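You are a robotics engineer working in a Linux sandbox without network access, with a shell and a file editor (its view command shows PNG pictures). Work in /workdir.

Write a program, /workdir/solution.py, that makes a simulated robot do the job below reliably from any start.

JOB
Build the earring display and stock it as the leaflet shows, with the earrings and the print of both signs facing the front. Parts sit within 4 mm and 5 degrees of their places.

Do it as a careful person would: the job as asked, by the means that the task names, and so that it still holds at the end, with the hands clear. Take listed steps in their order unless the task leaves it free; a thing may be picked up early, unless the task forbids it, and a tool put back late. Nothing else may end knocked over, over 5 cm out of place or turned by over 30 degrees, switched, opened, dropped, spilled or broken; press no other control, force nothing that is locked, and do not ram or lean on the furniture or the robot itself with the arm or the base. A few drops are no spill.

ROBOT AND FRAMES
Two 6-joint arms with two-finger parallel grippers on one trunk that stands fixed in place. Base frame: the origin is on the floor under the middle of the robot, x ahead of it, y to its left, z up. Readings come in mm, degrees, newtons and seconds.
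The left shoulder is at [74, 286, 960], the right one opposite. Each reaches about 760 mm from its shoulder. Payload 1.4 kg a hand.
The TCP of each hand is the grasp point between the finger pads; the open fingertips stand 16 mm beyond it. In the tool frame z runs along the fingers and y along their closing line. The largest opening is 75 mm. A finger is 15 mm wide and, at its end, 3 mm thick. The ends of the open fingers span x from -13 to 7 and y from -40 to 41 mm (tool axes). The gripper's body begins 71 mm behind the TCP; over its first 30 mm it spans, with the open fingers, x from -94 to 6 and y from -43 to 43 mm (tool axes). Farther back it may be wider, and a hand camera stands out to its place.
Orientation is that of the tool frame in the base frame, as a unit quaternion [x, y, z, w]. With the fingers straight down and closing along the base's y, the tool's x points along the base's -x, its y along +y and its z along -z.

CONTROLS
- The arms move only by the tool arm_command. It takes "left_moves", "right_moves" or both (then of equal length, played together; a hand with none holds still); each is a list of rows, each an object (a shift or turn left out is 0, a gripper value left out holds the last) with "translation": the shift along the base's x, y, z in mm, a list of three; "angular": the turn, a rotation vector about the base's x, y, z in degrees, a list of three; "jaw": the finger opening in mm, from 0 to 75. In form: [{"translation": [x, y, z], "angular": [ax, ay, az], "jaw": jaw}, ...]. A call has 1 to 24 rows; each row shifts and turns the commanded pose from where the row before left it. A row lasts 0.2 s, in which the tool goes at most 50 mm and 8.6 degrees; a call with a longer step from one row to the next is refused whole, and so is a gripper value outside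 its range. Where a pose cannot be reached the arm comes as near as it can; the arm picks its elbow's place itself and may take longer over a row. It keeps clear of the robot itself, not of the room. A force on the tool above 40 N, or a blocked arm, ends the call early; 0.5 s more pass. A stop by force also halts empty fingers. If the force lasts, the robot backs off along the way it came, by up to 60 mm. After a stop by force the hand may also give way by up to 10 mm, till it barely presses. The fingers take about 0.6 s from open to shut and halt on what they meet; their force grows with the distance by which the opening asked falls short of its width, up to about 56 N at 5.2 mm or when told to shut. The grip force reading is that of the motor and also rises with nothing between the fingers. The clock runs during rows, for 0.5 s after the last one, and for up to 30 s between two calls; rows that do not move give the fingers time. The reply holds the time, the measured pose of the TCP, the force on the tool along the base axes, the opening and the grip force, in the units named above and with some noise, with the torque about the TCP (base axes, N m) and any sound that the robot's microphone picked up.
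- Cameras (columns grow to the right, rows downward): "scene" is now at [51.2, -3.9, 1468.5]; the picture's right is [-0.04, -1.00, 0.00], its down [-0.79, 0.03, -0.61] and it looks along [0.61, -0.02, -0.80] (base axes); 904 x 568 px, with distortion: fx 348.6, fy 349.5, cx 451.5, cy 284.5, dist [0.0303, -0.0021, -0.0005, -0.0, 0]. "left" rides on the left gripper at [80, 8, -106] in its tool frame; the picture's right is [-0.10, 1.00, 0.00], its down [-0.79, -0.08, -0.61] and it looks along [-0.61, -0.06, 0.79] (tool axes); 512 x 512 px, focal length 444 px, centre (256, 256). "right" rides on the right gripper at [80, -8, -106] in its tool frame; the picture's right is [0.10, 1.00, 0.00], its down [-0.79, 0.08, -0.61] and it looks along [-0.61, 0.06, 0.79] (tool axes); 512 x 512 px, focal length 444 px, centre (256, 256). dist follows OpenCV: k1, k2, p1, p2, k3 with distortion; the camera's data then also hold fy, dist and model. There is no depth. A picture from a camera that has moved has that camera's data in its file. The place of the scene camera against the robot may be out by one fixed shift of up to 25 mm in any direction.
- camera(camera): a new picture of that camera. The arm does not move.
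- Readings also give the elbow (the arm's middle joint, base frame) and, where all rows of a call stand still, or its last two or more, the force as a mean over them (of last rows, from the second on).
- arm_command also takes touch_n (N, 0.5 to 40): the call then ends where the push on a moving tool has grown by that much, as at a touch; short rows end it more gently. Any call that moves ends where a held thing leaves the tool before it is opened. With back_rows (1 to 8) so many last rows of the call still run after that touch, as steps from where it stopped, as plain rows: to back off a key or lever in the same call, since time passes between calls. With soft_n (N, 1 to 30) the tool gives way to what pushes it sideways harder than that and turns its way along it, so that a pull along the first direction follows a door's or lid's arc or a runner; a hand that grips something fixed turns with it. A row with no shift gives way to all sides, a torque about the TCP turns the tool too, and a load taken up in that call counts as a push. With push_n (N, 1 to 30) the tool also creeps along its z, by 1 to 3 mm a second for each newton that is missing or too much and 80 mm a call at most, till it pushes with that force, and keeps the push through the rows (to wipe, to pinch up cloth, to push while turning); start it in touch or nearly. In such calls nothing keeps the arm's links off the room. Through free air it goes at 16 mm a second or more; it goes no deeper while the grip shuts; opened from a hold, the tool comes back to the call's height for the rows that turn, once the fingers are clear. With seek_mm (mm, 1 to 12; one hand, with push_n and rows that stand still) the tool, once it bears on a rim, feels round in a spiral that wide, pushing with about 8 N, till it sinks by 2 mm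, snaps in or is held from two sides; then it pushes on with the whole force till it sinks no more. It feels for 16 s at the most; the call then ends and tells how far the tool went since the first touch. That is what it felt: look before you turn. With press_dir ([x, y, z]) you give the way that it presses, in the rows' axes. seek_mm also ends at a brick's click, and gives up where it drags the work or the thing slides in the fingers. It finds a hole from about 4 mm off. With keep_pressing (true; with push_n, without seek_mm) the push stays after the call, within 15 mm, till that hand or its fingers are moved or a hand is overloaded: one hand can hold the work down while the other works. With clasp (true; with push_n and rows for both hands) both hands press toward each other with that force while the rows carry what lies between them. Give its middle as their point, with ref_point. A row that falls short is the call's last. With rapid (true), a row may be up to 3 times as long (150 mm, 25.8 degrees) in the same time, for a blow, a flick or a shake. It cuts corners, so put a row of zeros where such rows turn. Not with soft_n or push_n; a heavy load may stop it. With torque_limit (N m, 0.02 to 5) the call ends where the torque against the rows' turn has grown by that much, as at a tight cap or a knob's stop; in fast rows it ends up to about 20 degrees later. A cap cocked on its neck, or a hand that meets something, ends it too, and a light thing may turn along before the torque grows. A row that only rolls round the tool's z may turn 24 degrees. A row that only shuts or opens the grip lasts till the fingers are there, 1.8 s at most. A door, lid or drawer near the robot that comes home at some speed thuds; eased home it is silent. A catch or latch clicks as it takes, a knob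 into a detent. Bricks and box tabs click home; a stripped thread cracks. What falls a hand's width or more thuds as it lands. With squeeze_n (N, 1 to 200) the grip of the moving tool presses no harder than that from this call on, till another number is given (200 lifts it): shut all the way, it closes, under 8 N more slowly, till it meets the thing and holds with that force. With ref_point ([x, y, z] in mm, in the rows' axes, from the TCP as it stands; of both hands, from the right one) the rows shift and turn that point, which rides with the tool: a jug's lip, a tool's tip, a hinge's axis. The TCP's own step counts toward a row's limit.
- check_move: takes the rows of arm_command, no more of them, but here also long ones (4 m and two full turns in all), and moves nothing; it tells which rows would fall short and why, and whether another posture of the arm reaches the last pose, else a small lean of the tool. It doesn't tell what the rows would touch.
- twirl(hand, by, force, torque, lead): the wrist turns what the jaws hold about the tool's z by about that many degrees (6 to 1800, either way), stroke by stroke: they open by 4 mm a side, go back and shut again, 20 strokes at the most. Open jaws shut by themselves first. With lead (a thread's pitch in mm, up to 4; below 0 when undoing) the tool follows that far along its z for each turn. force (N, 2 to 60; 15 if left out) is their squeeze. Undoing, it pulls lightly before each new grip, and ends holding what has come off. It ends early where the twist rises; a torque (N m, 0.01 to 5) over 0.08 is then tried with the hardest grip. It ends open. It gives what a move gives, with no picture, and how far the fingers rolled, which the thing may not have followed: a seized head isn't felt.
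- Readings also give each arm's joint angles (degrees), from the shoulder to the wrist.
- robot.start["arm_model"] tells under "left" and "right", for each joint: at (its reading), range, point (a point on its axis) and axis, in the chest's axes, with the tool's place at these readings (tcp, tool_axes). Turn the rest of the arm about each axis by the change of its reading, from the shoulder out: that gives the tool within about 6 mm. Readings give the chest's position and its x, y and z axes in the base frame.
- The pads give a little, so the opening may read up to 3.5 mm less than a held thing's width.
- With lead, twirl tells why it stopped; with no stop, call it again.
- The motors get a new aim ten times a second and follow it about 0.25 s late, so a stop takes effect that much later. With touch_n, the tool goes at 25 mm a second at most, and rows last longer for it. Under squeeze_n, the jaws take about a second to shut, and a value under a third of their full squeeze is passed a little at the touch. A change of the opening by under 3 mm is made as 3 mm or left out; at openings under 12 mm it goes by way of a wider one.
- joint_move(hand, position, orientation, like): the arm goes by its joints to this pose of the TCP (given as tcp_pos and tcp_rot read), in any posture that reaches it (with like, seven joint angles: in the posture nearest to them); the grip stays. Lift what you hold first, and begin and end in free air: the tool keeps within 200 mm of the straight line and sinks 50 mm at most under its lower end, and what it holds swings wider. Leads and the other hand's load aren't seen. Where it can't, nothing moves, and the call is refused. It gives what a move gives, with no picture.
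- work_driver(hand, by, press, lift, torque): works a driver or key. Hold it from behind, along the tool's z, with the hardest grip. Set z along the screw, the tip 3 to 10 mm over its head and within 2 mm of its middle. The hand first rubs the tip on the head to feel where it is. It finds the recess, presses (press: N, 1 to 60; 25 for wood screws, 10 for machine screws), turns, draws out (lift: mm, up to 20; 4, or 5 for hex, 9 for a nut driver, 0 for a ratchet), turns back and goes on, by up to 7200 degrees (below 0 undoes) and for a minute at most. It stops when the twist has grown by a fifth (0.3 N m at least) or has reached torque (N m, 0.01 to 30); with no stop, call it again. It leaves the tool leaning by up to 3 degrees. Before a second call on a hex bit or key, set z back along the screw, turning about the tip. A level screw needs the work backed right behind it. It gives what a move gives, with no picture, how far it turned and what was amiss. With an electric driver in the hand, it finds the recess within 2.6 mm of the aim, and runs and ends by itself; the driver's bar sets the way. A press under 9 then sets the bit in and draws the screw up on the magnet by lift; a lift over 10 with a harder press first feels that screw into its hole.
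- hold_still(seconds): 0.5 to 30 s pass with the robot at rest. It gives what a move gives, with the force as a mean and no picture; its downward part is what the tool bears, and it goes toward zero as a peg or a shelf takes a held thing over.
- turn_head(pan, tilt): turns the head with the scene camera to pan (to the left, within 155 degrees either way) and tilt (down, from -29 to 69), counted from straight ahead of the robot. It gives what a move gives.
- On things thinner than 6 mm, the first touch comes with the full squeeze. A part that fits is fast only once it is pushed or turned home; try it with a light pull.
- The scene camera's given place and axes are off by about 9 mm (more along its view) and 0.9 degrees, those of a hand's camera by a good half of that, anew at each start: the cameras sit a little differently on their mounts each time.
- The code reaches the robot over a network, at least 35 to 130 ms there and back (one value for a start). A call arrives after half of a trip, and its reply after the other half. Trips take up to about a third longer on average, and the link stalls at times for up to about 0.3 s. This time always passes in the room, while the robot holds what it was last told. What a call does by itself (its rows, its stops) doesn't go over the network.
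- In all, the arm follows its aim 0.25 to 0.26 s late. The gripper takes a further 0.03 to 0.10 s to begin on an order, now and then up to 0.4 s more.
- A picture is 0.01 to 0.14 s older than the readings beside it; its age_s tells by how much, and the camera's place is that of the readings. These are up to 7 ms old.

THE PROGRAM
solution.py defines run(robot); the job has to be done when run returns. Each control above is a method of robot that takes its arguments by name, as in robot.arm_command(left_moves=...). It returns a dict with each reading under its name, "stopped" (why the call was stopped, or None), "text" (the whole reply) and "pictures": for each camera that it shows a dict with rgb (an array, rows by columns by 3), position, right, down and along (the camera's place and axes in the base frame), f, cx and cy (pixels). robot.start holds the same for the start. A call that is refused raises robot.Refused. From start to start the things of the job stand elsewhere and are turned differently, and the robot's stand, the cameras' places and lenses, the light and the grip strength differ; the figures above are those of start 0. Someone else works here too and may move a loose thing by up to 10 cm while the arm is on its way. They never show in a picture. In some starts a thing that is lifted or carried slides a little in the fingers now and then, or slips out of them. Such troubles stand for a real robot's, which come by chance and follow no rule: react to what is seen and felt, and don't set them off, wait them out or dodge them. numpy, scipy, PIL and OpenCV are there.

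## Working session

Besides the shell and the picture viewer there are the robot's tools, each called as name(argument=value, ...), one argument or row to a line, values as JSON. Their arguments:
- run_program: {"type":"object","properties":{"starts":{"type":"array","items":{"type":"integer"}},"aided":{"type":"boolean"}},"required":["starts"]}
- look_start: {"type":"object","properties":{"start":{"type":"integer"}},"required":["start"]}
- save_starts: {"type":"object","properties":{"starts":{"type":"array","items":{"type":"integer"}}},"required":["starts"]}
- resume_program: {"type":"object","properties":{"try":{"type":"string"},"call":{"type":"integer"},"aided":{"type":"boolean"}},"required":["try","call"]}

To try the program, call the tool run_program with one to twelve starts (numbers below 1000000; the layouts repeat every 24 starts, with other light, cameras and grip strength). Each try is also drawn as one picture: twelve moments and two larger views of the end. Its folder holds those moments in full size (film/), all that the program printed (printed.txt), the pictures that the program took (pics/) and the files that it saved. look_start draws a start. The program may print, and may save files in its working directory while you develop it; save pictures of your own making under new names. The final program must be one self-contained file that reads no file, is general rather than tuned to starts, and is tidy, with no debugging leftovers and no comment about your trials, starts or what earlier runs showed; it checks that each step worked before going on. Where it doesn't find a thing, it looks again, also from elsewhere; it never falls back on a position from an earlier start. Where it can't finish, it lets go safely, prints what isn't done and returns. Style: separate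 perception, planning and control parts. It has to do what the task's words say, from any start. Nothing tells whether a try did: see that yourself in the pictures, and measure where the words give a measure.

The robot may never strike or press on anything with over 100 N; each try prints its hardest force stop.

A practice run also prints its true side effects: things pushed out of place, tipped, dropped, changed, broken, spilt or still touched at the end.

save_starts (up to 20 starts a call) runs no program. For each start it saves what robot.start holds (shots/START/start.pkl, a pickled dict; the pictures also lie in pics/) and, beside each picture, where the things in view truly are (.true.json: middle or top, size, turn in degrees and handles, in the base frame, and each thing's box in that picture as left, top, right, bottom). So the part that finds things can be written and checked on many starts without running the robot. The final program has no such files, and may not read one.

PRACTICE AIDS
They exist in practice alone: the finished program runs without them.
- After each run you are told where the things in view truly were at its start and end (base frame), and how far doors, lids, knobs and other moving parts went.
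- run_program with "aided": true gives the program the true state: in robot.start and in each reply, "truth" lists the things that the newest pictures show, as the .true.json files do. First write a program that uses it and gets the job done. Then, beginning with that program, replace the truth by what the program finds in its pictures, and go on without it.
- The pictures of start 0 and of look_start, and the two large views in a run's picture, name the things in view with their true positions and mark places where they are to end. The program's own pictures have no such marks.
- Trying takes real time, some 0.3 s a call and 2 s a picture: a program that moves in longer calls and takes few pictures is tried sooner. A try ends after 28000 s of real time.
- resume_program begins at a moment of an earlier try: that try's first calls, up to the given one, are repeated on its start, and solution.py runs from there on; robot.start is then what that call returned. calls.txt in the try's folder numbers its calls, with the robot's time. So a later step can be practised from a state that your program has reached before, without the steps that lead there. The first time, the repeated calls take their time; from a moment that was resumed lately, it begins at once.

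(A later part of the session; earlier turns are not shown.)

```bash
cd /workdir/dev; cat src/a_geometry.py src/g_control.py
```

```text
"""Builds the earring display and stocks it as the leaflet shows.

Lengths are in mm and angles in degrees.  A pose is a 4 x 4 matrix; a small change of a pose
is six numbers (shift, rotation vector) in the pose's own axes.
"""
import contextlib
import functools
import itertools

import cv2
import numpy as np
from scipy.spatial.distance import cdist
from scipy.spatial.transform import Rotation

X, Y, Z = np.eye(3)
RAD = np.pi / 180
RANDOM = np.random.default_rng(0)


class Setback(Exception):
    """A step did not work out; it may be tried again."""


class NoWay(Setback):
    """No free way was found for an arm."""


class Blocked(Setback):
    """An arm has stopped because it lagged too far behind its aim."""


class Slipped(Setback):
    """A thing has slid in the fingers, or out of them."""


# ======================================================================================
# Geometry
# ======================================================================================

def pose(place=(0, 0, 0), axes=None):
    T = np.eye(4)
    T[:3, 3] = place
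    if axes is not None:
        T[:3, :3] = axes
    return T


def shift(x=0, y=0, z=0):
    return pose((x, y, z))


def turn(axis, angle):
    return nudge(np.r_[0, 0, 0, np.multiply(axis, angle)])


def nudge(change):
    return pose(change[:3], Rotation.from_rotvec(change[3:], degrees=True).as_matrix())


def turn_about(point, axis, angle):
    return pose(point) @ turn(axis, angle) @ pose(-np.asarray(point))


def inverse(T):
    return np.linalg.inv(T)


def gap(A, B):
    """The change that takes pose A to pose B."""
    D = inverse(A) @ B
    return np.r_[D[:3, 3], Rotation.from_matrix(D[:3, :3]).as_rotvec(degrees=True)]


def between(A, B, steps):
    """Poses on the straight way from A to B, without A itself."""
    return np.array([A @ nudge(gap(A, B) * k / steps) for k in range(1, steps + 1)])


def carry(T, points):
    """Points taken through a pose, or through each of many poses."""
    if T.ndim == 2:
        return points @ T[:3, :3].T + T[:3, 3]
    return points @ np.swapaxes(T[..., :3, :3], -1, -2) + T[..., None, :3, 3]


def transfer(T):
    """Turns a small change of some pose P into the same change, told in the pose P @ T."""
    M = np.zeros((6, 6))
    M[:3, :3] = M[3:, 3:] = T[:3, :3].T
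    M[:3, 3:] = T[:3, :3].T @ np.cross(np.eye(3), T[:3, 3]).T * RAD
    return M


def flat(spots, z=0):
    """The pose of a thing that lies flat, for one or many spots (x, y, yaw)."""
    x, y, yaw = np.moveaxis(np.asarray(spots, float), -1, 0)
    T = np.tile(shift(z=z), x.shape + (1, 1))
    cos, sin = np.cos(yaw * RAD), np.sin(yaw * RAD)
    T[..., 0, 0], T[..., 0, 1], T[..., 0, 3], T[..., 1, 0], T[..., 1, 1], T[..., 1, 3] = cos, -sin, x, sin, cos, y
    return T


def spot_of(T):
    return np.array([T[0, 3], T[1, 3], np.degrees(np.arctan2(T[1, 0], T[0, 0]))])


def wrap(angle, period=360):
    return (angle + period / 2) % period - period / 2


def length(vectors):
    return np.linalg.norm(vectors, axis=-1)


def grid(*spans):
    return np.array(list(itertools.product(*spans)), float)


def dots(a, b, pitch):
    return np.linspace(a, b, int(np.ceil(length(np.subtract(b, a)) / pitch)) + 1)
# ======================================================================================
# Control: the arms
# ======================================================================================

JOINT_STIFFNESS = np.array([80, 80, 80, 20, 10, 10.]) * 1000 * RAD
FRICTION_LEAD = np.array([.3, .75, .55, .45, .3, .35])
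WEIGHT_LEAD = np.array([0, -.25, .1, .05, 0, 0])


def friction_scale(hand, q):
    """The shoulder's friction grows with the weight that it bears."""
    return np.array([1, .33 + 1.55 * max(sag(hand, q)[1], .1), 1, 1, 1, 1])


class Arm:
    """One soft arm.  Each joint trails its aim by a dead band, which is learnt and led."""

    def __init__(self, rig, hand):
        self.rig, self.hand, self.belief = rig, hand, rig.belief
        self.command, self.sure = rig.tool_reading[hand], True
        self.lead = {way: WEIGHT_LEAD + way * FRICTION_LEAD for way in (1, -1)}
        self.way, self.turning_point = np.zeros(6), self.belief.read[hand]
        self.jaw = WIDE_OPEN

    @property
    def joints(self):
        return self.belief.true_joints(self.hand)

    @property
    def frame(self):
        """The tool's pose by the joint model alone; goals for the tool are given in these terms."""
        return tool_pose(self.hand, self.joints)

    @property
    def opening(self):
        return self.belief.opening[self.hand]

    def posture_for(self, tool):
        return joints_for(self.hand, tool @ inverse(self.belief.local[self.hand]))

    def aims(self, postures, lead):
        """Motor aims that bring the joints through these true postures."""
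        middle, half = (self.lead[1] + self.lead[-1]) / 2, (self.lead[1] - self.lead[-1]) / 2
        aims = []
        for wanted in self.belief.as_read(self.hand, np.array(postures)):
            turned = np.abs(wanted - self.turning_point) > .08
            self.way = np.where(turned, np.sign(wanted - self.turning_point), self.way)
            self.turning_point = np.where(turned, wanted - .07 * self.way, self.turning_point)
            aims.append(wanted + (middle + self.way * lead * (half + BACKLASH)) * friction_scale(self.hand, wanted))
        return np.array(aims)

    def rows(self, aims):
        rows = []
        for aim in aims:
            target = tool_pose(self.hand, within_limits(self.hand, aim, JOINT_LOW - (1, 1, 4, 1, 1, 1), JOINT_HIGH + 1))
            way = target[:3, 3] - self.command[:3, 3]
            angle = Rotation.from_matrix(target[:3, :3] @ self.command[:3, :3].T).as_rotvec(degrees=True)
            parts = int(max(length(way) / 49, length(angle) / 8.5)) + 1
            rows += [{'translation': (way / parts).tolist(), 'angular': (angle / parts).tolist()}] * parts
            self.command = target
        return rows

    def move(self, postures, free=True):
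        before = self.belief.read[self.hand]
        self.rig.run({self.hand: self.rows(self.aims(postures, 1))})
        if free and self.sure:
            self.learn_lead(before)
        elif free:
            q = self.belief.read[self.hand]
            lead = np.where(self.way > 0, self.lead[1], self.lead[-1]) * friction_scale(self.hand, q)
            self.command, self.sure = tool_pose(self.hand, q + lead), True

    def bear(self, tools, loads, point):
        """Moves through tool poses in touch with something, exerting loads (force, torque) at a point of the tool."""
        postures = self.posture_for(np.array(tools))
        points = carry(np.array(tools) @ inverse(self.belief.world(self.hand)), point[None])[:, 0]
        torques = [leverage(self.hand, q, at)[:, :len(load)] @ load for q, at, load in zip(postures, points, loads)]
        aims, pull = self.aims(postures, 1), torques / JOINT_STIFFNESS
        for _ in range(5):
            pull[room_to_body(self.hand, aims + pull, self.opening) < 8] *= .8
        self.rig.run({self.hand: self.rows(aims + pull)})
        self.belief.strain(self.hand, points[-1])

    def learn_lead(self, before):
        q = self.belief.read[self.hand]
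        trail = (joints_for(self.hand, self.command) - q) / friction_scale(self.hand, q)
        for way in (1, -1):
            surprise = np.clip(trail - self.lead[way], -.8, .8)
            telling = (self.way == way) & ((way * (q - before) > .15) | (way * surprise > 0))
            self.lead[way] = self.lead[way] + .6 * surprise * telling
            self.lead[-way] = self.lead[-way] + .25 * surprise * telling * (way * (q - before) > .15)
        middle = (self.lead[1] + self.lead[-1]) / 2
        half = np.clip((self.lead[1] - self.lead[-1]) / 2, .1, 2 * FRICTION_LEAD)
        self.lead = {1: middle + half, -1: middle - half}

    def follow(self, path, pace=38.):
        """Goes through the postures of a route, easing into each."""
        postures, q = [], self.joints
        for goal in path:
            places = tool_pose(self.hand, np.linspace(q, goal, 9))
            steps = [gap(a, b) for a, b in zip(places, places[1:])]
            count = int(8 * max(max(length(s[:3]) / pace, length(s[3:]) / (pace / 5.4)) for s in steps)) + 1
            share = np.r_[.4, np.ones(count - 1), .45, .15].cumsum()
            postures += [q + (goal - q) * s for s in share / share[-1]]
            q = goal
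        self.move(postures)

    def glide(self, tool, pace=6., **how):
        """Moves the tool in a straight line."""
        here = self.belief.world(self.hand)
        change = gap(here, tool)
        steps = int(max(length(change[:3]) / pace, length(change[3:]) / (pace / 3))) + 1
        self.move(self.posture_for(between(here, tool, steps)), **how)

    def settle(self, tool, point, allowed, tries=6):
        """Closes in on a tool pose until the error at a point is within what is allowed, in that point's axes."""
        for attempt in range(tries + 1):
            now = self.belief.world(self.hand)
            held = inverse(tool) @ point
            error = gap(now @ held, point) / allowed
            if np.abs(error).max() < 1 or attempt == tries:
                return np.abs(error).max()
            J = transfer(self.belief.local[self.hand] @ held) @ jacobian(self.hand, self.joints) / np.c_[allowed]
            wanted = error - np.clip(error, -.3, .3) * (np.abs(error) < .6)
            step = np.linalg.solve(J.T @ J + np.eye(6) * .6, J.T @ wanted)
            self.turning_point = self.belief.read[self.hand]
            self.move([self.joints + step])

    def creep(self, way):
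        """Moves the fingertips slowly to the side by the roll joint alone, which has the shortest lever and jerks least."""
        lever = leverage(self.hand, self.joints, carry(self.frame, TIP * Z))[5, :3] @ way * RAD
        shares = np.linspace(0, 1, int(length(way) / .6) + 3)[1:]
        self.rig.run({self.hand: self.rows(joints_for(self.hand, self.command) + np.outer(shares, np.eye(6)[5]) * (way @ way) / lever)})
        self.turning_point = self.belief.read[self.hand]

    def relax(self):
        """Takes the motors' pull off whatever the hand touches."""
        self.rig.run({self.hand: self.rows(self.aims([self.joints], 0))})
        self.way, self.turning_point = np.zeros(6), self.belief.read[self.hand]

    def set_jaw(self, jaw, squeeze=200):
        self.jaw = jaw
        self.rig.run({self.hand: [{'jaw': float(jaw)}]}, squeeze_n=squeeze)

    def start_over(self, sure):
        """A stop sets the command to the reading.  After rows that fell short, that is only a first guess."""
        self.command, self.sure = self.rig.tool_reading[self.hand], sure
        self.way, self.turning_point = np.zeros(6), self.belief.read[self.hand]


class Rig:
    """The link to the robot: sends rows, takes in readings and pictures."""

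    def __init__(self, robot):
        self.robot, self.belief = robot, Belief()
        self.tool_reading, self.force, self.grip_force = {}, {}, {}
        self.take(robot.start)
        self.arms = {hand: Arm(self, hand) for hand in HANDS}

    def take(self, reply):
        for hand in HANDS:
            angles, sign = reply[f'{hand}_joint angles'], SIGN[hand]
            q = np.array([-sign * angles[0], angles[1], angles[3], angles[4], sign * (angles[5] - 90), -sign * angles[6]])
            T = pose(reply[f'{hand}_tcp_pos'], Rotation.from_quat(reply[f'{hand}_tcp_rot']).as_matrix())
            # The tool's place is read more finely than the joints.
            q = q + np.linalg.pinv(jacobian(hand, q)[:3], 1e-2) @ gap(tool_pose(hand, q), T)[:3]
            self.belief.set_joints(hand, q)
            self.belief.opening[hand] = reply[f'{hand}_opening']
            self.tool_reading[hand], self.force[hand] = T, np.array(reply[f'{hand}_force'])
            self.grip_force[hand] = reply[f'{hand}_gripper_force']

    def run(self, rows, **options):
        count = max(map(len, rows.values()))
        rows = {hand: some + [{}] * (count - len(some)) for hand, some in rows.items()}
        for first in range(0, count, 24):
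            reply = self.robot.arm_command(**{f'{hand}_moves': some[first:first + 24] for hand, some in rows.items()},
                                           **options)
            self.take(reply)
            if reply['stopped'] or 'out of reach' in reply['text']:
                for hand in rows:
                    self.arms[hand].start_over(sure=bool(reply['stopped']))
                why = reply['stopped'] or 'a pose is out of reach'
                raise (Blocked if 'blocked' in why else Slipped if 'left the tool' in why else Setback)(why)

    def park_both(self):
        """Takes the arms from where they start, high over the table, out of the scene camera's view."""
        for hand in HANDS:
            self.arms[hand].follow([PARKED[hand]])

    def wait(self, seconds):
        self.take(self.robot.hold_still(seconds=seconds))

    def scene(self, pan, tilt):
        self.robot.turn_head(pan=pan, tilt=tilt)
        return self.robot.camera(camera='scene')['pictures']['scene']

    def view(self, hand):
        return View(self.belief, hand, self.robot.camera(camera=hand)['pictures'][hand]['rgb'])
```

```bash
cd /workdir/dev; cat src/b_models.py
```

```text
# ======================================================================================
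# Model of the robot
# ======================================================================================
# Joints: heading, shoulder, elbow, wrist pitch, wrist yaw, roll.

HANDS = ('left', 'right')
SIGN = {'left': 1, 'right': -1}
OTHER = {'left': 'right', 'right': 'left'}
ROOT = {hand: np.array([60., 300 * SIGN[hand], 960]) for hand in HANDS}
SHOULDER_OUT, UPPER_ARM, FOREARM, WRIST, ELBOW_SET = 20., 264., 252.24, 74., 13.76
HUB = np.array([-44., 0, -166.3])
JOINT_LOW = np.array([-110, -80, 24, -87, -87, -117.])
JOINT_HIGH = np.array([110, 115, 168, 87, 87, 117.])
PARKED = {'left': np.array([52, -9, 107, 72, 0, 0.]), 'right': np.array([-22, -18, 112, 76, 0, 0.])}
MOUNT = {'left': nudge([79.6, 7.7, -106.2, -28.43, -31.34, 91.76]),
         'right': nudge([79.6, -7.7, -106.2, -30.57, -27.72, 81.08])}
FOCAL, PIXELS = 444.4, 512
TIP = 15.
WIDE_OPEN = 75.


def arm_links(hand, q):
    """Tool pose, and the shoulder, elbow, wrist and wrist motor, for one or many postures."""
    heading, shoulder, elbow, pitch, yaw, roll = np.moveaxis(np.radians(q), -1, 0)[..., None]
    out = np.cos(heading) * X + np.sin(heading) * Y
    side = np.cos(heading) * Y - np.sin(heading) * X

    def lean(angle):
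        return np.sin(angle) * out + np.cos(angle) * Z

    at_shoulder = ROOT[hand] + SHOULDER_OUT * out
    at_elbow = at_shoulder + UPPER_ARM * lean(shoulder)
    at_wrist = at_elbow + FOREARM * lean(shoulder + elbow - ELBOW_SET * RAD)
    link, inward = lean(shoulder + elbow + pitch), lean(shoulder + elbow + pitch + np.pi / 2)
    hub = at_wrist + WRIST * link
    z = np.cos(yaw) * link + np.sin(yaw) * side
    across = np.cos(yaw) * side - np.sin(yaw) * link
    x = np.cos(roll) * inward + np.sin(roll) * across
    y = np.cos(roll) * across - np.sin(roll) * inward
    T = np.zeros(x.shape[:-1] + (4, 4))
    T[..., :3, :] = np.stack([x, y, z, hub - HUB[0] * x - HUB[2] * z], -1)
    T[..., 3, 3] = 1
    return T, at_shoulder, at_elbow, at_wrist, hub - 68 * inward


def tool_pose(hand, q):
    return arm_links(hand, q)[0]


def joints_for(hand, T):
    """The posture for one or many tool poses; the elbow goes below its range if out of reach."""
    x, z = T[..., :3, 0], T[..., :3, 2]
    hub = T[..., :3, 3] + T[..., :3, :3] @ HUB - ROOT[hand]
    heading = np.arctan2(hub[..., 1], hub[..., 0])[..., None]
    out = np.cos(heading) * X + np.sin(heading) * Y
    side = np.cos(heading) * Y - np.sin(heading) * X
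    pitch = np.arctan2((z * out).sum(-1), z[..., 2]) % (2 * np.pi)
    yaw = np.arcsin(np.clip((z * side).sum(-1), -1, 1))
    r = (hub * out).sum(-1) - WRIST * np.sin(pitch) - SHOULDER_OUT
    h = hub[..., 2] - WRIST * np.cos(pitch)
    cosine = (r * r + h * h - UPPER_ARM ** 2 - FOREARM ** 2) / (2 * UPPER_ARM * FOREARM)
    bend = np.arccos(np.clip(cosine, -1, 1)) - np.maximum(cosine - 1, 0)
    shoulder = np.arctan2(r, h) - np.arctan2(FOREARM * np.sin(bend), UPPER_ARM + FOREARM * np.cos(bend))
    elbow = bend + ELBOW_SET * RAD
    inward = np.cos(pitch)[..., None] * out - np.sin(pitch)[..., None] * Z
    roll = np.arctan2((x * np.cross(z, inward)).sum(-1), (x * inward).sum(-1))
    return np.degrees(np.stack([heading[..., 0], shoulder, elbow, pitch - shoulder - elbow, yaw, roll], -1))


def joint_slack(q):
    """Degrees to the nearest limit; the last ones of the elbow add little reach and count less."""
    bent = q[..., 2] - JOINT_LOW[2]
    return np.minimum(np.minimum(q - JOINT_LOW, JOINT_HIGH - q).min(-1), bent * (bent.clip(0) + 20) / 100)


def jacobian(hand, q):
    """Change of the tool pose for one degree of each joint."""
    T = tool_pose(hand, np.vstack([q, q + 1e-3 * np.eye(6)]))
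    D = inverse(T[0]) @ T[1:]
    return np.vstack([D[:, :3, 3].T, np.array([D[:, 2, 1], D[:, 0, 2], D[:, 1, 0]]) / RAD]) * 1e3


def within_limits(hand, q, low, high):
    """The posture between limits that comes nearest to the tool pose of another; the tool rather leans than falls short."""
    tool, weights = tool_pose(hand, q), np.array([1, 1, 1, 1.5, 1.5, 1.5])
    free = np.ones(6, bool)
    while not ((q >= low) & (q <= high)).all():
        free &= (q > low) & (q < high)
        q = q.clip(low, high)
        for _ in range(2):
            J = (jacobian(hand, q) * weights[:, None])[:, free]
            q[free] += np.linalg.solve(J.T @ J + .1 * np.eye(free.sum()), J.T @ (gap(tool_pose(hand, q), tool) * weights))
    return q


def leverage(hand, q, point):
    """The joint torques, in N mm, for a force at a point and a torque."""
    T, J = tool_pose(hand, q), jacobian(hand, q)
    turning = (T[:3, :3] @ J[3:]).T
    return np.c_[(T[:3, :3] @ J[:3]).T / RAD + np.cross(turning, point - T[:3, 3]), turning]


def sag(hand, q):
    """How far the links give under their own weight, which the motors do not read."""
    T, _, elbow, wrist, _ = arm_links(hand, q)
    out = np.stack([np.cos(q[..., 0] * RAD), np.sin(q[..., 0] * RAD)], -1)
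    palm = T[..., :3, 3] + T[..., :3, :3] @ [-28, 0, -119]
    r = [((p - ROOT[hand])[..., :2] * out).sum(-1) for p in (elbow, wrist, palm)]
    give = np.zeros(q.shape)
    give[..., 1] = 6e-4 * (1.2 * r[0] + .9 * r[1] + r[2])
    give[..., 3] = 4e-3 * (r[2] - r[1])
    return give


# A finger in tool axes, y counted outward from its pad: rows of (z, x from, x to, thickness).
FINGER = np.array([[15, -5.5, 6.5, 2.7], [-13, -31, 6.5, 7.5], [-52, -91, 6.5, 24], [-68, -93, 7, 28]])
PALM = grid((-84, 3), (-43, 43), (-90, -55))


def finger_points():
    points = []
    for a, b in zip(FINGER, FINGER[1:]):
        for z, x0, x1, thick in dots(a, b, 6 if a[0] > 0 else 13)[int(a[0] < 0):]:
            points += [(x0, 0, z), (x1, 0, z), *dots((x0, thick, z), (x1, thick, z), 11)]
    return np.array(points)


FINGER_POINTS = finger_points()
HAND_BALLS = np.array([*[(x, y, -78, 14) for x in (-73, -54, -35, -15) for y in (-32, -11, 11, 32)],
                       *[(-44, 0, z, 31) for z in range(-105, -200, -18)], (-83, 0, -100, 19),
                       *[(x, 0, -128, 9) for x in range(-5, 80, 12)], (88, 0, -117, 25)], float)


def finger_pair(points, opening):
    outward = points + (0, opening / 2, 0)
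    return [outward, outward * (1, -1, 1)]


def arm_balls(hand, q):
    """Centres and radii of balls that cover the links behind the hand."""
    _, shoulder, elbow, wrist, motor = arm_links(hand, q)
    centres = [motor, *np.linspace(wrist, elbow, 7), *np.linspace(elbow, shoulder, 5)[1:]]
    return np.stack(centres, -2), np.array([46, 45, 36, 36, 38, 40, 44, 52, 44, 44, 46, 55.])


def hand_cloud(tool, opening):
    """Centres and radii of balls that stand for the hand."""
    fingers = np.vstack(finger_pair(FINGER_POINTS, opening))
    return carry(tool, np.vstack([fingers, HAND_BALLS[:, :3]])), np.r_[np.zeros(len(fingers)), HAND_BALLS[:, 3]]


def arm_cloud(hand, q, opening):
    (points, radii), (links, link_radii) = hand_cloud(tool_pose(hand, q), opening), arm_balls(hand, q)
    return np.concatenate([points, links], -2), np.r_[radii, link_radii]


def hand_hulls(opening):
    """Convex pieces, in tool axes, of the fingers and the palm."""
    rings = [grid((x0, x1), (0, thick), (z,)) for z, x0, x1, thick in FINGER]
    return [PALM] + [hull for a, b in zip(rings, rings[1:]) for hull in finger_pair(np.vstack([a, b]), opening)]


# ======================================================================================
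# Models of the parts
# ======================================================================================
# A part's origin is the middle of its underside; x runs to the viewer's right, y to the back.

class Shape:
    """Boxes for clearance and occlusion, and dots along the edges that a camera can see."""

    def __init__(self, boxes, edges):
        self.low, self.high = np.array(boxes, float).transpose(1, 0, 2)
        self.bounds = np.array([self.low.min(0), self.high.max(0)])
        self.middle, self.size = self.bounds.mean(0), self.bounds[1] - self.bounds[0]
        rows = []
        for number, (a, b, face, other_face, rim) in enumerate(edges):
            if other_face[2] > face[2]:
                face, other_face = other_face, face
            count = max(1, round(length(b - a) / (3 if length(b - a) < 80 else 4.5) - .5))
            rows += [np.r_[point, (b - a) / length(b - a), face, other_face, rim, number]
                     for point in np.linspace(a, b, count + 2)[1:-1]]
        rows = np.reshape(rows, (-1, 14))
        self.points, self.tangent, self.face, self.other_face = np.split(rows[:, :12], 4, axis=1)
        self.rim, self.edge = rows[:, 12] > 0, rows[:, 13].astype(int)

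    def hides(self, eye, points):
        ray = (points - eye)[:, None] + 1e-9
        a, b = (self.low - eye) / ray, (self.high - eye) / ray
        enter, leave = np.minimum(a, b).max(2), np.maximum(a, b).min(2)
        return ((enter < leave) & (enter < 1) & (leave > 0)).any(1)

    def footprint(self, pitch=1000):
        ring = grid(*self.bounds.T[:2], (0,))[[0, 1, 3, 2, 0]]
        return np.vstack([dots(a, b, pitch)[1:] for a, b in zip(ring, ring[1:])])

    def distance(self, points):
        beyond = np.maximum(self.low - points[:, None], points[:, None] - self.high)
        return (length(np.maximum(beyond, 0)) + np.minimum(beyond.max(2), 0)).min(1)


def box_edges(low, high):
    edges, span, axes = [], np.array([low, high], float), np.eye(3)
    for k, a, b in itertools.product(range(3), (0, 1), (0, 1)):
        i, j = (k + 1) % 3, (k + 2) % 3
        ends = span.copy()
        ends[:, i], ends[:, j] = span[a, i], span[b, j]
        edges.append((*ends, axes[i] * (2 * a - 1), axes[j] * (2 * b - 1), False))
    return edges


def rim_edges(middle, width, depth, up=Z):
    edges = []
    for (normal, along, a, b), way in itertools.product(((X, Y, width, depth), (Y, X, depth, width)), (-1, 1)):
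        centre = middle + way * normal * a / 2
        edges.append((centre - along * b / 2, centre + along * b / 2, up, -way * normal, True))
    return edges


def block(width, depth, height, slots=()):
    box = (-width / 2, -depth / 2, 0), (width / 2, depth / 2, height)
    rims = [edge for x, y, w, d in slots for edge in rim_edges(np.array([x, y, height]), w, d)]
    return Shape([box], box_edges(*box) + rims)


def plate_edges(outline, half):
    """The edges of a plate whose outline runs clockwise as seen from the side that 'half', half its thickness, points to."""
    across, ways = half / length(half), np.roll(outline, -1, 0) - outline
    normals = np.cross(across, ways / length(ways)[:, None])
    edges = []
    for k, point in enumerate(outline):
        edges += [(point + way * half, point + ways[k] + way * half, normals[k], way * across, False) for way in (1, -1)]
        if np.cross(ways[k - 1], ways[k]) @ across < 0:
            edges.append((point - half, point + half, normals[k - 1], normals[k], False))
    return edges


SIDE_X, SIDE_Y, PRICE_Y, CARD_X = 85., 17., -80., 37.
STEP_FRONT = (-72, -29.4, 13.1, 53.1)
STEP_TOP = (31.8, 73.8, 115.8)
TENON_Y, TENON_LENGTH, TENON_HEIGHT = (-52, -9.6, 32.8), 14.8, 12.
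NOTCH_Y, NOTCH_WIDTH, NOTCH_FLOOR, POST_TOP = 63.3, 6.5, 199.5, 215.
HALVING_WIDTH, HALVING_DEPTH = 8., 12.


def stepped_side():
    outline, boxes = [(-72, 0)], []
    for front, back, top, middle in zip(STEP_FRONT, STEP_FRONT[1:], STEP_TOP, TENON_Y):
        a, b, tip = middle - TENON_LENGTH / 2, middle + TENON_LENGTH / 2, top + TENON_HEIGHT
        outline += [(front, top), (a, top), (a, tip), (b, tip), (b, top), (back, top)]
        boxes += [((-3, front, 0), (3, 72, top)), ((-3, a, top), (3, b, tip))]
    front, a, b = STEP_FRONT[3], NOTCH_Y - NOTCH_WIDTH / 2, NOTCH_Y + NOTCH_WIDTH / 2
    outline += [(front, POST_TOP), (a, POST_TOP), (a, NOTCH_FLOOR), (b, NOTCH_FLOOR), (b, POST_TOP),
                (72, POST_TOP), (72, 0)]
    boxes += [((-3, front, 0), (3, 72, NOTCH_FLOOR)), ((-3, front, 0), (3, a, POST_TOP)),
              ((-3, b, 0), (3, 72, POST_TOP))]
    return Shape(boxes, plate_edges(np.c_[np.zeros(len(outline)), outline], 3 * X))


def header_sign():
    a, b, outline = SIDE_X - HALVING_WIDTH / 2, SIDE_X + HALVING_WIDTH / 2, []
    for x0, x1 in ((-b, -a), (a, b)):
        outline += [(x0, 0), (x0, HALVING_DEPTH), (x1, HALVING_DEPTH), (x1, 0)]
    outline += [(110, 0), (110, 44), (-110, 44), (-110, 0)]
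    boxes = [((x0, -2.5, z), (x1, 2.5, 44)) for x0, x1, z in ((-110, 110, HALVING_DEPTH), (-110, -b, 0), (-a, a, 0), (b, 110, 0))]
    return Shape(boxes, plate_edges(np.insert(outline, 1, 0, axis=1), 2.5 * Y))


# Slots as (x, y, width, depth).
SLOTS = {'base': [(-SIDE_X, SIDE_Y, 7, 146), (SIDE_X, SIDE_Y, 7, 146), (0, PRICE_Y, 52, 3)],
         'shelf': [(-SIDE_X, 0, 7, 17), (SIDE_X, 0, 7, 17), (-CARD_X, 0, 57, 3), (CARD_X, 0, 57, 3)]}
REST_SLOTS = [*[(x, y, 57, 3) for y in (-105.5, -35.5) for x in (-87, 0, 87)], (0, 35, 52, 3), (0, 105.5, 222, 6)]
SHAPES = {
    'base': block(230, 200, 20, SLOTS['base']),
    'side': stepped_side(),
    'shelf': block(200, 36, 12, SLOTS['shelf']),
    'card': block(55, 2, 60),
    'price': block(50, 2, 42),
    'header': header_sign(),
    'side rest': block(130, 165, 14),
    'card rest': block(260, 250, 18, REST_SLOTS),
}

# How the parts come: name, rest, and place in that rest.
SUPPLY = [('side 1', 'side rest', shift(-40, 0, 4)), ('side 2', 'side rest', shift(40, 0, 4)),
          *[(f'card {3 * row + column + 1}', 'card rest', shift(87 * (column - 1), 70 * row - 105.5, 4))
            for row in range(2) for column in range(3)],
          ('price', 'card rest', shift(0, 35, 4)), ('header', 'card rest', shift(0, 105.5, 4))]
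SIDES, SHELVES, CARDS = ([f'{kind} {k + 1}' for k in range(count)] for kind, count in (('side', 2), ('shelf', 3), ('card', 6)))
# The leaflet's cards, left and right, from the bottom shelf up.
STOCK = (('pink', 'teal'), ('white', 'pink'), ('teal', 'white'))
SLOT_DEPTH = {'side': 12., 'price': 12., 'card': 9.}
CARD_LEAN = 6.


def kind_of(name):
    return name.rstrip(' 0123456789')


def shape_of(name):
    return SHAPES[kind_of(name)]


def thickness_of(name):
    return shape_of(name).size[:2].min()


def apart(name, spots, other, other_spot):
    """The widest gap, seen from above, between a thing at many spots and another thing; below zero if they overlap."""
    def one_way(box, visitor, T):
        points = carry(T, shape_of(visitor).footprint())[..., :2]
        return (np.maximum(points.min(-2), -points.max(-2)) - shape_of(box).size[:2] / 2).max(-1)

    return np.maximum(one_way(other, name, inverse(flat(other_spot)) @ flat(spots)),
                      one_way(name, other, flat(spots * (0, 0, -1)) @ flat((other_spot - spots * (1, 1, 0)))))
```

```bash
cd /workdir/dev; cat src/e_survey.py; cat src/d_vision.py
```

```text
# ======================================================================================
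# Perception: surveying the table with the scene camera
# ======================================================================================

GRAIN = 2.
MAP_CORNER, MAP_SHAPE = np.array([900., 700.]), (350, 700)
LOOSE_THINGS = ['card rest', 'side rest', 'base', *SHELVES]
IN_REST = {'side': [.3, .6, .1, .1, .6, .2], 'other': [.6, .3, .1, 1.5, .1, .4]}


def map_places(cells):
    return MAP_CORNER - GRAIN * cells


def map_cells(points):
    return (MAP_CORNER - points[..., :2]) / GRAIN


def loose_shelves(belief):
    return [name for name in SHELVES if belief.parent[name] == 'table']


def stencil(kind):
    """A filter that answers to a thing seen from above: to its dark slots, or to a rest's dark outline."""
    shape = SHAPES[kind]
    steps = GRAIN * np.arange(-(length(shape.size) // (2 * GRAIN) + 8), length(shape.size) // (2 * GRAIN) + 9)

    def box(x, y, width, depth, grown=0):
        across, along = (np.clip((size / 2 + grown - np.abs(steps + middle)) / GRAIN + .5, 0, 1)
                         for middle, size in ((x, width), (y, depth)))
        return np.outer(across, along)

    whole = (0, 0, *shape.size[:2])
    if kind in SLOTS:
        dark = sum(box(*slot) / np.sqrt(box(*slot).sum()) for slot in SLOTS[kind])
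        light = box(*whole, -3) - sum(box(*slot, 4) for slot in SLOTS[kind]).clip(0, 1)
        return (dark / dark.sum() - 1.5 * light / light.sum()).astype(np.float32)
    dark, light = box(*whole) - box(*whole, -10), box(*whole, 12) - box(*whole)
    return (dark / dark.sum() - light / light.sum()).astype(np.float32)


class Survey:
    """One picture of the scene camera, and a map of the table made from it."""

    def __init__(self, belief, picture):
        self.belief = belief
        head = pose(picture['position'], np.c_[picture['right'], picture['down'], picture['along']])
        head[:3, :3] = Rotation.from_matrix(head[:3, :3]).as_matrix()
        belief.loosen('scene camera', SCENE_SPREAD * min(.3, .05 + length(gap(belief.local['head'], head)[3:]) / 60))
        belief.local['head'] = head
        focal, centre, rgb = picture['f'], (picture['cx'], picture['cy']), np.ascontiguousarray(picture['rgb'])
        lens, plain = (np.array([[focal, 0, centre[0]], [0, fy, centre[1]], [0, 0, 1]]) for fy in (picture.get('fy', focal), focal))
        rgb = cv2.undistort(rgb, lens, np.array(picture.get('dist', np.zeros(5)), float), None, plain)
        self.view = View(belief, 'scene', rgb, focal, centre, rgb.shape[1::-1])

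    def colours_at(self, points):
        pixels = self.view.project(carry(inverse(self.belief.world(self.view.frame)), points))
        return cv2.remap(self.view.image, pixels.astype(np.float32), None, cv2.INTER_LINEAR, borderMode=cv2.BORDER_REPLICATE)

    def from_above(self, height):
        """The logarithm of each colour, mapped for a plane at a height over the table."""
        places = map_places(np.moveaxis(np.indices(MAP_SHAPE), 0, -1))
        return np.log(15 + self.colours_at(np.dstack([places, np.full(MAP_SHAPE, self.belief.world('table')[2, 3] + height)])))

    def proposals(self, kind, count=8):
        """The spots that look most like a kind of thing."""
        light = self.from_above(SHAPES[kind].size[2] * (1 if kind in SLOTS else .5))[..., 1]
        if kind in SLOTS:
            feature = cv2.morphologyEx(light, cv2.MORPH_BLACKHAT, np.ones((7, 7), np.uint8)).clip(0, .35)
        else:
            feature = (np.percentile(light, 75) - light).clip(.35, .9).astype(np.float32)
        pattern = cv2.GaussianBlur(stencil(kind), (0, 0), .8)
        yaws = np.arange(0, 360 if kind == 'base' else 180, 2.5)
        middle = (len(pattern) - 1) / 2
        turned = (cv2.warpAffine(pattern, cv2.getRotationMatrix2D((middle, middle), yaw, 1), pattern.shape) for yaw in yaws)
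        scores = np.array([cv2.filter2D(feature, -1, kernel, borderType=cv2.BORDER_REPLICATE) for kernel in turned])
        best, spots = scores.max(0), []
        for _ in range(count):
            cell = np.array(np.unravel_index(best.argmax(), MAP_SHAPE))
            spots.append(np.r_[map_places(cell), yaws[scores[:, cell[0], cell[1]].argmax()]])
            cv2.circle(best, cell[::-1].tolist(), 12, -9., -1)
        return spots

    def fit(self, belief, name):
        names = belief.family(name)
        return Fit(belief, lambda guess: dots_of_things(guess, [self.view], names))

    def in_place(self, name):
        """Whether a thing still is about where it was last seen."""
        trial = self.belief.copy()
        trial.loosen(name, lying(2, .7))
        return self.fit(trial, name).share() > .45

    def guesses(self, name, spot):
        """Beliefs with a thing at a spot, each way round that looks alike from above."""
        for spin in {'shelf': [0], 'card rest': [0, 90, 180, 270]}.get(kind_of(name), [0, 180]):
            guess = self.belief.copy()
            guess.sighted(name, spot + (0, 0, spin), self.view.frame)
            guess.loosen(name, lying(6, 3) * (kind_of(name) not in SLOTS))
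            for part, rest, place in SUPPLY:
                if rest == name and name not in self.belief.parent:
                    guess.put(part, rest, place, IN_REST.get(kind_of(part), IN_REST['other']))
            yield guess

    def search(self, name, others):
        """Looks for a thing all over the table, where none of the others is."""
        belief, fits = self.belief, []
        if name in belief.parent and belief.riders(name):
            fits += [self.fit(loosened(belief, [name], freedom), name) for freedom in (8, 25)]
        spots = [spot for spot in self.proposals(kind_of(name), 20)
                 if all(apart(name, spot, other, belief.spot(other)) > -8 for other in others)]
        for spot in spots[:12]:
            if all(fit.share() < .58 for fit in fits):
                fits += [self.fit(guess, name) for guess in self.guesses(name, spot)]
        best = max(fits, key=Fit.share, default=None)
        self.note(name, best, spots)
        if best is None or best.share() < .48:
            return False
        belief.adopt(best.belief)
        belief.loosen(name, lying(2, .7))
        return True

    def note(self, *args):
        pass

    def locate(self):
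        """Brings the places of all that lies on the table up to date, and tells what was not found."""
        lying_about = [name for name in LOOSE_THINGS if self.belief.parent.get(name, 'table') == 'table']
        found = [name for name in lying_about if name in self.belief.parent and self.in_place(name)]
        for name in lying_about:
            if name not in found and self.search(name, found):
                found.append(name)
        return [name for name in lying_about if name not in found]

    def card_colours(self):
        """The two greenest cards are teal, the two reddest pink."""
        face = grid(np.arange(-22, 23, 4), (-1,), np.arange(24, 57, 4))
        colours = self.colours_at(np.array([carry(self.belief.world(card), face) for card in CARDS]))
        redness = np.median(np.log((colours[..., 0] + 15) / (colours[..., 1] + 15)), axis=1)
        return {CARDS[k]: colour for k, colour in zip(redness.argsort(), ('teal', 'teal', 'white', 'white', 'pink', 'pink'))}

    def bench(self):
        belief, logs = self.belief, self.from_above(0)
        points = np.vstack([carry(belief.world(name), grid(*shape_of(name).bounds.T)) for name in belief.things()])
        (front, right, _), (back, left, _) = points.min(0), points.max(0)
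        (first_row, first), (_, last) = map_cells(np.array([[front + 15, left], [front, right]])).clip(0, None).astype(int)
        # The light drops most at the lower rim of the table's front edge.
        light = np.median(logs.mean(2)[first_row:, first:last], axis=1)
        edge = map_places(first_row + 3 + (light[:-6] - light[6:]).argmax())[0] + 12
        smooth = cv2.GaussianBlur(logs, (0, 0), 1)
        busy = np.hypot(*np.gradient(smooth, axis=(0, 1))).max(2) > .045
        for name in loose_shelves(belief):
            outline = map_cells(carry(belief.world(name), shape_of(name).footprint() * (1.15, 2.1, 1)))
            busy &= cv2.fillConvexPoly(np.ones(MAP_SHAPE, np.uint8), outline[:, ::-1].astype(np.int32), 0) > 0
        (far_row, beside), (near_row, _) = map_cells(np.array([[back - 30, left + 25], [edge + 15, 0]])).clip(0, None).astype(int)
        left += 25 + GRAIN * np.argmax(np.r_[busy[far_row:near_row, beside::-1].sum(0) > 3, True])
        return Bench(min(edge, front), back, left, right, belief.world('table')[2, 3], busy)


class Bench:
    """The patch of table that the job's things take up.  All that lies beyond it is to be left alone."""

    def __init__(self, front, back, left, right, top, busy):
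        self.front, self.left, self.right = front, left, right
        self.free = GRAIN * cv2.distanceTransform((~busy).astype(np.uint8), cv2.DIST_L2, 3)
        self.fence = Shape([((back + 25, -2000, 0), (2000, 2000, 2000)), ((290, -2000, 0), (2000, right - 105, 1300)),
                            ((330, self.left, 0), (2000, 2000, top + 90))], [])

    def beyond_front(self, points):
        return self.front - points[..., 0]

    def room(self, points):
        """How far points are from the end of the bare table."""
        rows, columns = np.moveaxis(map_cells(points).astype(int).clip(0, np.subtract(MAP_SHAPE, 1)), -1, 0)
        return np.min([self.free[rows, columns] - 2, -self.beyond_front(points),
                       self.left - points[..., 1], points[..., 1] - self.right], axis=0)
# ======================================================================================
# Perception: fitting the models' edges to a picture
# ======================================================================================

class View:
    """What a camera takes in from where it is believed to be; the picture may be still to come."""

    def __init__(self, belief, camera, rgb=None, focal=FOCAL, centre=(255.5, 255.5), size=(PIXELS, PIXELS)):
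        self.camera, self.frame = camera, f'{camera} camera'
        self.focal, self.centre, self.size = focal, np.array(centre), np.array(size)
        self.image = None if rgb is None else cv2.GaussianBlur(rgb.astype(np.float32), (0, 0), .6)
        self.mask = self.robot_mask(belief)

    def project(self, points):
        return points[..., :2] / np.maximum(points[..., 2:], 4) * self.focal + self.centre

    def robot_mask(self, belief):
        """Where the robot's own arms are in the way."""
        mask = np.zeros(self.size[::-1], np.uint8)
        for hand in HANDS:
            to_camera = belief.relative(hand, self.frame)
            doubt = belief.spread(hand, self.frame)[:3].max()
            for hull in hand_hulls(belief.opening[hand]):
                points = carry(to_camera, hull)
                if points[:, 2].min() > 0 or hand == self.camera:
                    outline = cv2.convexHull(self.project(points).astype(np.int32))
                    margin = 4 + min(25, 1.5 * doubt * self.focal / max(points[:, 2].mean(), 60))
                    cv2.fillConvexPoly(mask, outline, 1)
                    cv2.polylines(mask, [outline], True, 1, int(2 * margin))
            if hand != self.camera:
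                links, radii = arm_balls(hand, belief.true_joints(hand))
                centres = np.vstack([carry(to_camera, HAND_BALLS[:, :3]), carry(inverse(belief.world(self.frame)), links)])
                for centre, radius in zip(centres, np.r_[HAND_BALLS[:, 3], radii] + min(doubt, 15)):
                    if centre[2] > radius:
                        cv2.circle(mask, self.project(centre).astype(int), int(radius * self.focal / centre[2]), 1, -1)
        return mask > 0

    def shows(self, points):
        pixels = self.project(points)
        inside = (points[:, 2] > 20) & (pixels > 4).all(1) & (pixels < self.size - 5).all(1)
        inside[inside] = ~self.mask[tuple(pixels[inside, ::-1].astype(int).T)]
        return inside


class Dots:
    """Dots on model edges as some views should show them, and how each moves across its edge with the state."""

    def __init__(self, pieces):
        """A piece: view, owner, pose in the camera, its sensitivity, points, tangents, ways to the bright side, edges."""
        columns = []
        for number, (view, owner, T, sensitivity, points, tangents, bright, edges) in enumerate(pieces):
            seen = carry(T, points)
            pixels = view.project(seen)
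            along = view.project(carry(T, points + .1 * tangents)) - pixels
            normal = along[:, ::-1] * (-1, 1) / length(along)[:, None]
            polarity = np.sign(((view.project(carry(T, points + .1 * bright)) - pixels) * normal).sum(1))
            scale = view.focal / seen[:, 2:]
            by_shift = np.c_[normal, -(normal * seen[:, :2]).sum(1) / seen[:, 2]] * scale @ T[:3, :3]
            by_state = np.c_[by_shift, np.cross(points, by_shift) * RAD] @ sensitivity
            columns.append((np.full(len(points), view.camera), np.full(len(points), owner), pixels, normal, polarity,
                            by_state, scale[:, 0], edges + 1000 * number))
        self.views = list(dict.fromkeys(piece[0] for piece in pieces))
        self.camera, self.owner, self.pixels, self.normal, self.polarity, self.by_state, scale, edges = \
            (np.concatenate(column) for column in zip(*columns))
        _, self.edge, counts = np.unique(edges, return_inverse=True, return_counts=True)
        self.fellows = counts[self.edge]
        self.vote = np.minimum(1, np.sqrt(4 / self.fellows))
        self.weight = 1 / (.35 ** 2 + (.1 * scale) ** 2) / np.maximum(1, self.fellows / 3)

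    def peaks(self, reach):
        shown = [(view, self.camera == view.camera) for view in self.views]
        found = [edge_peaks(view.image, self.pixels[own], self.normal[own], self.polarity[own], reach)
                 for view, own in shown if own.any()]
        return [np.concatenate(column) for column in zip(*found)]


def dots_of_things(belief, views, names):
    pieces = []
    for view in views:
        to_things = {name: belief.relative(view.frame, name) for name in belief.things()}
        for name in names:
            shape, T = shape_of(name), inverse(to_things[name])
            to_eye = to_things[name][:3, 3] - shape.points
            to_eye /= length(to_eye)[:, None]
            facing, other_facing = (to_eye * shape.face).sum(1), (to_eye * shape.other_face).sum(1)
            crease = (facing > 0) & (other_facing > 0)
            on_top = shape.face[:, 2] > .5
            chosen = np.flatnonzero((np.maximum(facing, other_facing) > .03) & (on_top | ~crease)
                                    & (np.abs((to_eye * shape.tangent).sum(1)) < .97)
                                    & view.shows(carry(T, shape.points)))
            for other, to_other in to_things.items():
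                lifted = shape.points[chosen] + .2 * (shape.face[chosen] + shape.other_face[chosen])
                hidden = shape_of(other).hides(to_other[:3, 3], carry(to_other @ T, lifted))
                chosen = chosen[~hidden]
            shaded = (facing > 0) & on_top & (crease | shape.rim)
            pieces.append((view, name, T, belief.sensitivity(name, view.frame), shape.points[chosen],
                           shape.tangent[chosen], -(shape.other_face * shaded[:, None])[chosen], shape.edge[chosen]))
    return Dots(pieces)


FINGER_OUTLINE = np.array([[6.8, 25.2, -55.4], [6.6, 7.5, -12.6], [6.5, 2.65, 15], [5.6, .2, 15],
                           [-5.4, -.2, 13.7], [-32.4, .9, -16]])


def dots_of_fingers(belief, view):
    """The outline of the camera's own dark fingers against the table."""
    hand, pieces = view.camera, []
    edges = np.repeat(np.arange(5), (14, 10, 2, 3, 14))
    along = np.concatenate([np.linspace(0, 1, count + 2)[1:-1] for count in np.bincount(edges)])
    T = belief.relative(hand, view.frame)
    for outline, way in zip(finger_pair(FINGER_OUTLINE, belief.opening[hand]), (1, -1)):
        tangents = np.diff(outline, axis=0)[edges]
        points = outline[edges] + along[:, None] * tangents
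        tangents /= length(tangents)[:, None]
        outward = way * np.cross(points - inverse(T)[:3, 3], tangents)
        chosen = (np.abs(view.project(carry(T, points)) - view.centre) < view.size / 2 - 5).all(1)
        pieces.append((view, hand, T, belief.sensitivity(hand, view.frame), points[chosen], tangents[chosen],
                       (outward / length(outward)[:, None])[chosen], edges[chosen]))
    return Dots(pieces)


def edge_peaks(image, pixels, normal, polarity, reach):
    """The strongest picture edges along each dot's normal: offsets in pixels and strengths from 0 to 1."""
    steps = np.arange(-reach - 1, reach + 1.01, .5)
    line = pixels[:, None] + normal[:, None] * steps[:, None]
    aside = (normal[:, ::-1] * (-1, 1))[:, None]
    profile = np.mean([cv2.remap(image, (line + k * aside).astype(np.float32), None, cv2.INTER_LINEAR,
                                 borderMode=cv2.BORDER_REPLICATE) for k in (-2, -.7, .7, 2)], axis=0)
    rise, colour = profile[:, 2:] - profile[:, :-2], profile[:, 1:-1]
    light, light_rise = colour.mean(2), rise.mean(2)
    hue_rise = rise - colour * (light_rise / (light + 1))[..., None]
    slope = np.sqrt(light_rise ** 2 + 2 * (hue_rise ** 2).sum(2))
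    before, here, after = slope[:, :-2], slope[:, 1:-1], slope[:, 2:]
    peak = (here >= after) & (here > before) & (light_rise[:, 1:-1] * polarity[:, None] >= 0)
    clearness = (here / (light[:, 1:-1] + 40)) ** 2
    strength = peak * clearness / (clearness + .045 ** 2)
    offset = steps[2:-2] + peak * .25 * (after - before) / np.maximum(2 * here - after - before, 1e-6)
    # The camera's tone curve draws an edge toward its dark side.
    contrast = np.pad((light[:, 4:] - light[:, :-4]) / (light[:, 4:] + light[:, :-4] + 20), ((0, 0), (1, 1)), 'edge')
    offset += .31 * contrast + .12 * np.tanh(10 * contrast)
    best = np.argsort(-strength, axis=1)[:, :3 + reach // 8]
    return np.take_along_axis(offset, best, 1), np.take_along_axis(strength, best, 1)


def search_change(moves, spots, offset, strength, beam=120):
    """The change of state that puts most dots on picture edges.

    A beam search: one dot after another is paired with each picture edge near it, or with none.
    Each pairing narrows the guess, and guesses are ranked by how well all dots could still fit.
    """
    some = np.argsort(RANDOM.exponential(size=len(moves)) / spots.vote)[:220]
    moves, offset, strength = moves[some], offset[some].astype(np.float32), strength[some].astype(np.float32)
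    sizes, ways = np.linalg.eigh(moves.T @ moves / len(moves))
    ways = ways.T[-np.clip((sizes > .15 ** 2).sum(), 1, 16):]
    moves = (moves @ ways.T).astype(np.float32)
    pairs = (moves[:, :, None] * moves[:, None]).reshape(len(moves), -1)
    mean, cov = np.zeros((1, len(ways)), np.float32), np.eye(len(ways), dtype=np.float32)[None]
    # A dot is a good one to pair if its neighbours on the same edge see picture edges at the same offsets.
    alike = np.exp(-.5 * (offset[:, None, :, None] - offset[None, :, None]) ** 2 / 2) * strength[None, :, None]
    fellows = spots.edge[some][:, None] == spots.edge[some]
    backing = strength * (alike.max(3) * fellows[..., None]).sum(1) / (1 + fellows.sum(1))[:, None]
    fresh = np.ones(len(moves))
    for _ in range(2 * len(ways) + 4):
        variance = cov.reshape(len(cov), -1) @ pairs.T
        appeal = np.sqrt(variance[:20].mean(0)) * backing.max(1) * fresh
        k = appeal.argmax()
        if variance[:20, k].mean() < .5:
            break
        fresh[fellows[k]] *= .5
        fresh[k] = 0
        spread = variance[:, k] + .5
        gain = cov @ moves[k] / spread[:, None]
        miss = offset[k] - (mean @ moves[k])[:, None]
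        guess, peak = np.nonzero((miss ** 2 < 12 * spread[:, None]) & (strength[k] > .15) & (spread[:, None] > 1.2))
        narrowed = cov - gain[:, :, None] * gain[:, None] * spread[:, None, None]
        mean = np.concatenate([mean, mean[guess] + gain[guess] * miss[guess, peak][:, None]])
        cov = np.concatenate([cov, narrowed[guess]])
        variance = (cov.reshape(len(cov), -1) @ pairs.T).clip(0)[..., None] + 1
        fit = strength * np.exp(-.5 * (offset - (mean @ moves.T)[..., None]) ** 2 / variance) / variance ** .25
        merit = fit.max(2).mean(1) - .002 * (mean ** 2).sum(1)
        best = np.argsort(-merit)[:beam]
        mean, cov = mean[best], cov[best]
    return mean[0] @ ways


class Fit:
    """The belief corrected by pictures, and for each thing how many of its dots lie on picture edges."""

    def __init__(self, belief, dots_in):
        self.belief, self.found, self.expected, self.surprise = belief, {}, {}, 0
        root = belief.cov_root()
        state, trial = np.zeros(root.shape[1]), belief
        for narrowing in (1, .15, 0):
            spots = dots_in(trial)
            if len(spots.owner) < 6:
                return
            moves = spots.by_state @ root
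            doubt = narrowing * np.percentile(length(moves), 80)
            offset, strength = spots.peaks(int(np.clip(3 + 3 * doubt, 4, 120)))
            step = narrowing * search_change(narrowing * moves, spots, offset, strength) if doubt > .8 else 0 * state
            for blur in (1.5, 1, .7, .7):
                miss = offset - (moves @ step)[:, None]
                trust = strength * np.exp(-.5 * (miss / blur) ** 2)
                miss, trust = miss[np.arange(len(miss)), trust.argmax(1)], trust.max(1)
                # An edge that shows only here and there is more likely chance.
                weight = spots.weight * trust * np.minimum(1, 2 * np.bincount(spots.edge, trust)[spots.edge] / spots.fellows)
                information = moves.T * weight @ moves + np.eye(len(state))
                step = step + np.linalg.solve(information, moves.T @ (weight * miss) - state - step)
            state = state + step
            trial = belief.changed(root @ state)
        trial.cov = root @ np.linalg.solve(information, root.T)
        self.belief, self.spots, self.trust, self.surprise = trial, spots, trust, length(state)
        for name in set(spots.owner):
            votes = spots.vote * (spots.owner == name)
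            self.found[name], self.expected[name] = votes @ trust, votes.sum()

    def share(self, name=None):
        """The part of the expected dots that was found, of one thing or of all."""
        names = [name] if name else self.found
        return sum(self.found.get(n, 0) for n in names) / (2 + sum(self.expected.get(n, 0) for n in names))

    def merit(self):
        shares = [self.share(name) for name in self.found if self.expected[name] > 12]
        return (2 * self.share() + min(shares, default=self.share())) / 3


def loosened(belief, names, freedom):
    """The belief with more doubt about some poses, each in the ways that it can move."""
    trial = belief.copy()
    for name in names:
        if name in HANDS:
            trial.loosen(name, freedom * TOOL_SPREAD)
        elif belief.parent[name] in HANDS:
            trial.allow_slip(name, 1.5 * freedom)
            trial.allow_slide(name, freedom ** 2)
        elif belief.parent[name] == 'table':
            trial.loosen(name, freedom * lying(1.5, .6))
        else:
            trial.loosen(name, 2 * freedom * np.array(SHIFTINESS[kind_of(name)]))
    return trial


def best_fit(belief, views, names, loose=(), plausible=lambda belief: True):
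    """Fits the named things.  If they match poorly, the loose poses get more freedom: all at once, then one by one."""
    def fitted(trial, names):
        fit = Fit(trial, lambda guess: dots_of_things(guess, views, names))
        if not plausible(fit.belief):
            fit.found.clear()
        return fit

    best = fitted(belief, names)
    for freedom in (1, 2.5, 0, 2.5):
        if best.merit() < .64:
            fit = fitted(loosened(belief, loose, freedom), names)
            best = fit if fit.merit() > best.merit() + .03 else best
    for name in loose:
        if best.share() > .35 and best.expected.get(name, 0) > 12 and best.share(name) < .66:
            alone = fitted(loosened(best.belief, [name], 4), [name])
            if alone.share() > best.share(name) + .06:
                best = max(best, fitted(loosened(alone.belief, loose, .3), names), key=Fit.merit)
    return best


def upright(belief, card, lean=0):
    """A card's pose in its shelf; it may lean to the front by an angle."""
    depth = SLOT_DEPTH['card']
    place = shift(np.sign(belief.local[card][0, 3]) * CARD_X, 0, SHAPES['shelf'].size[2] - depth)
    return place @ turn_about(depth / 2 * Z, X, lean)


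def card_lean(belief, views, card):
    """How far a card leans to the front in its slot, which the belief takes in.  None if the pictures do not tell."""
    results, spread = [], [.7, .3, .3, .7, .2, .5]
    for lean in np.linspace(-CARD_LEAN, CARD_LEAN, 7):
        trial = belief.copy()
        trial.put(card, belief.parent[card], upright(belief, card, lean), spread)
        fit = Fit(trial, lambda guess: dots_of_things(guess, views, [card]))
        results.append((fit.share() - .01 * fit.surprise ** 2, gap(upright(belief, card), fit.belief.local[card])[3]))
    share, lean = max(results)
    if share < max([.35] + [rival for rival, other in results if abs(other - lean) > 3.2]) + .1:
        return None
    belief.put(card, belief.parent[card], upright(belief, card, lean), spread)
    return lean
```

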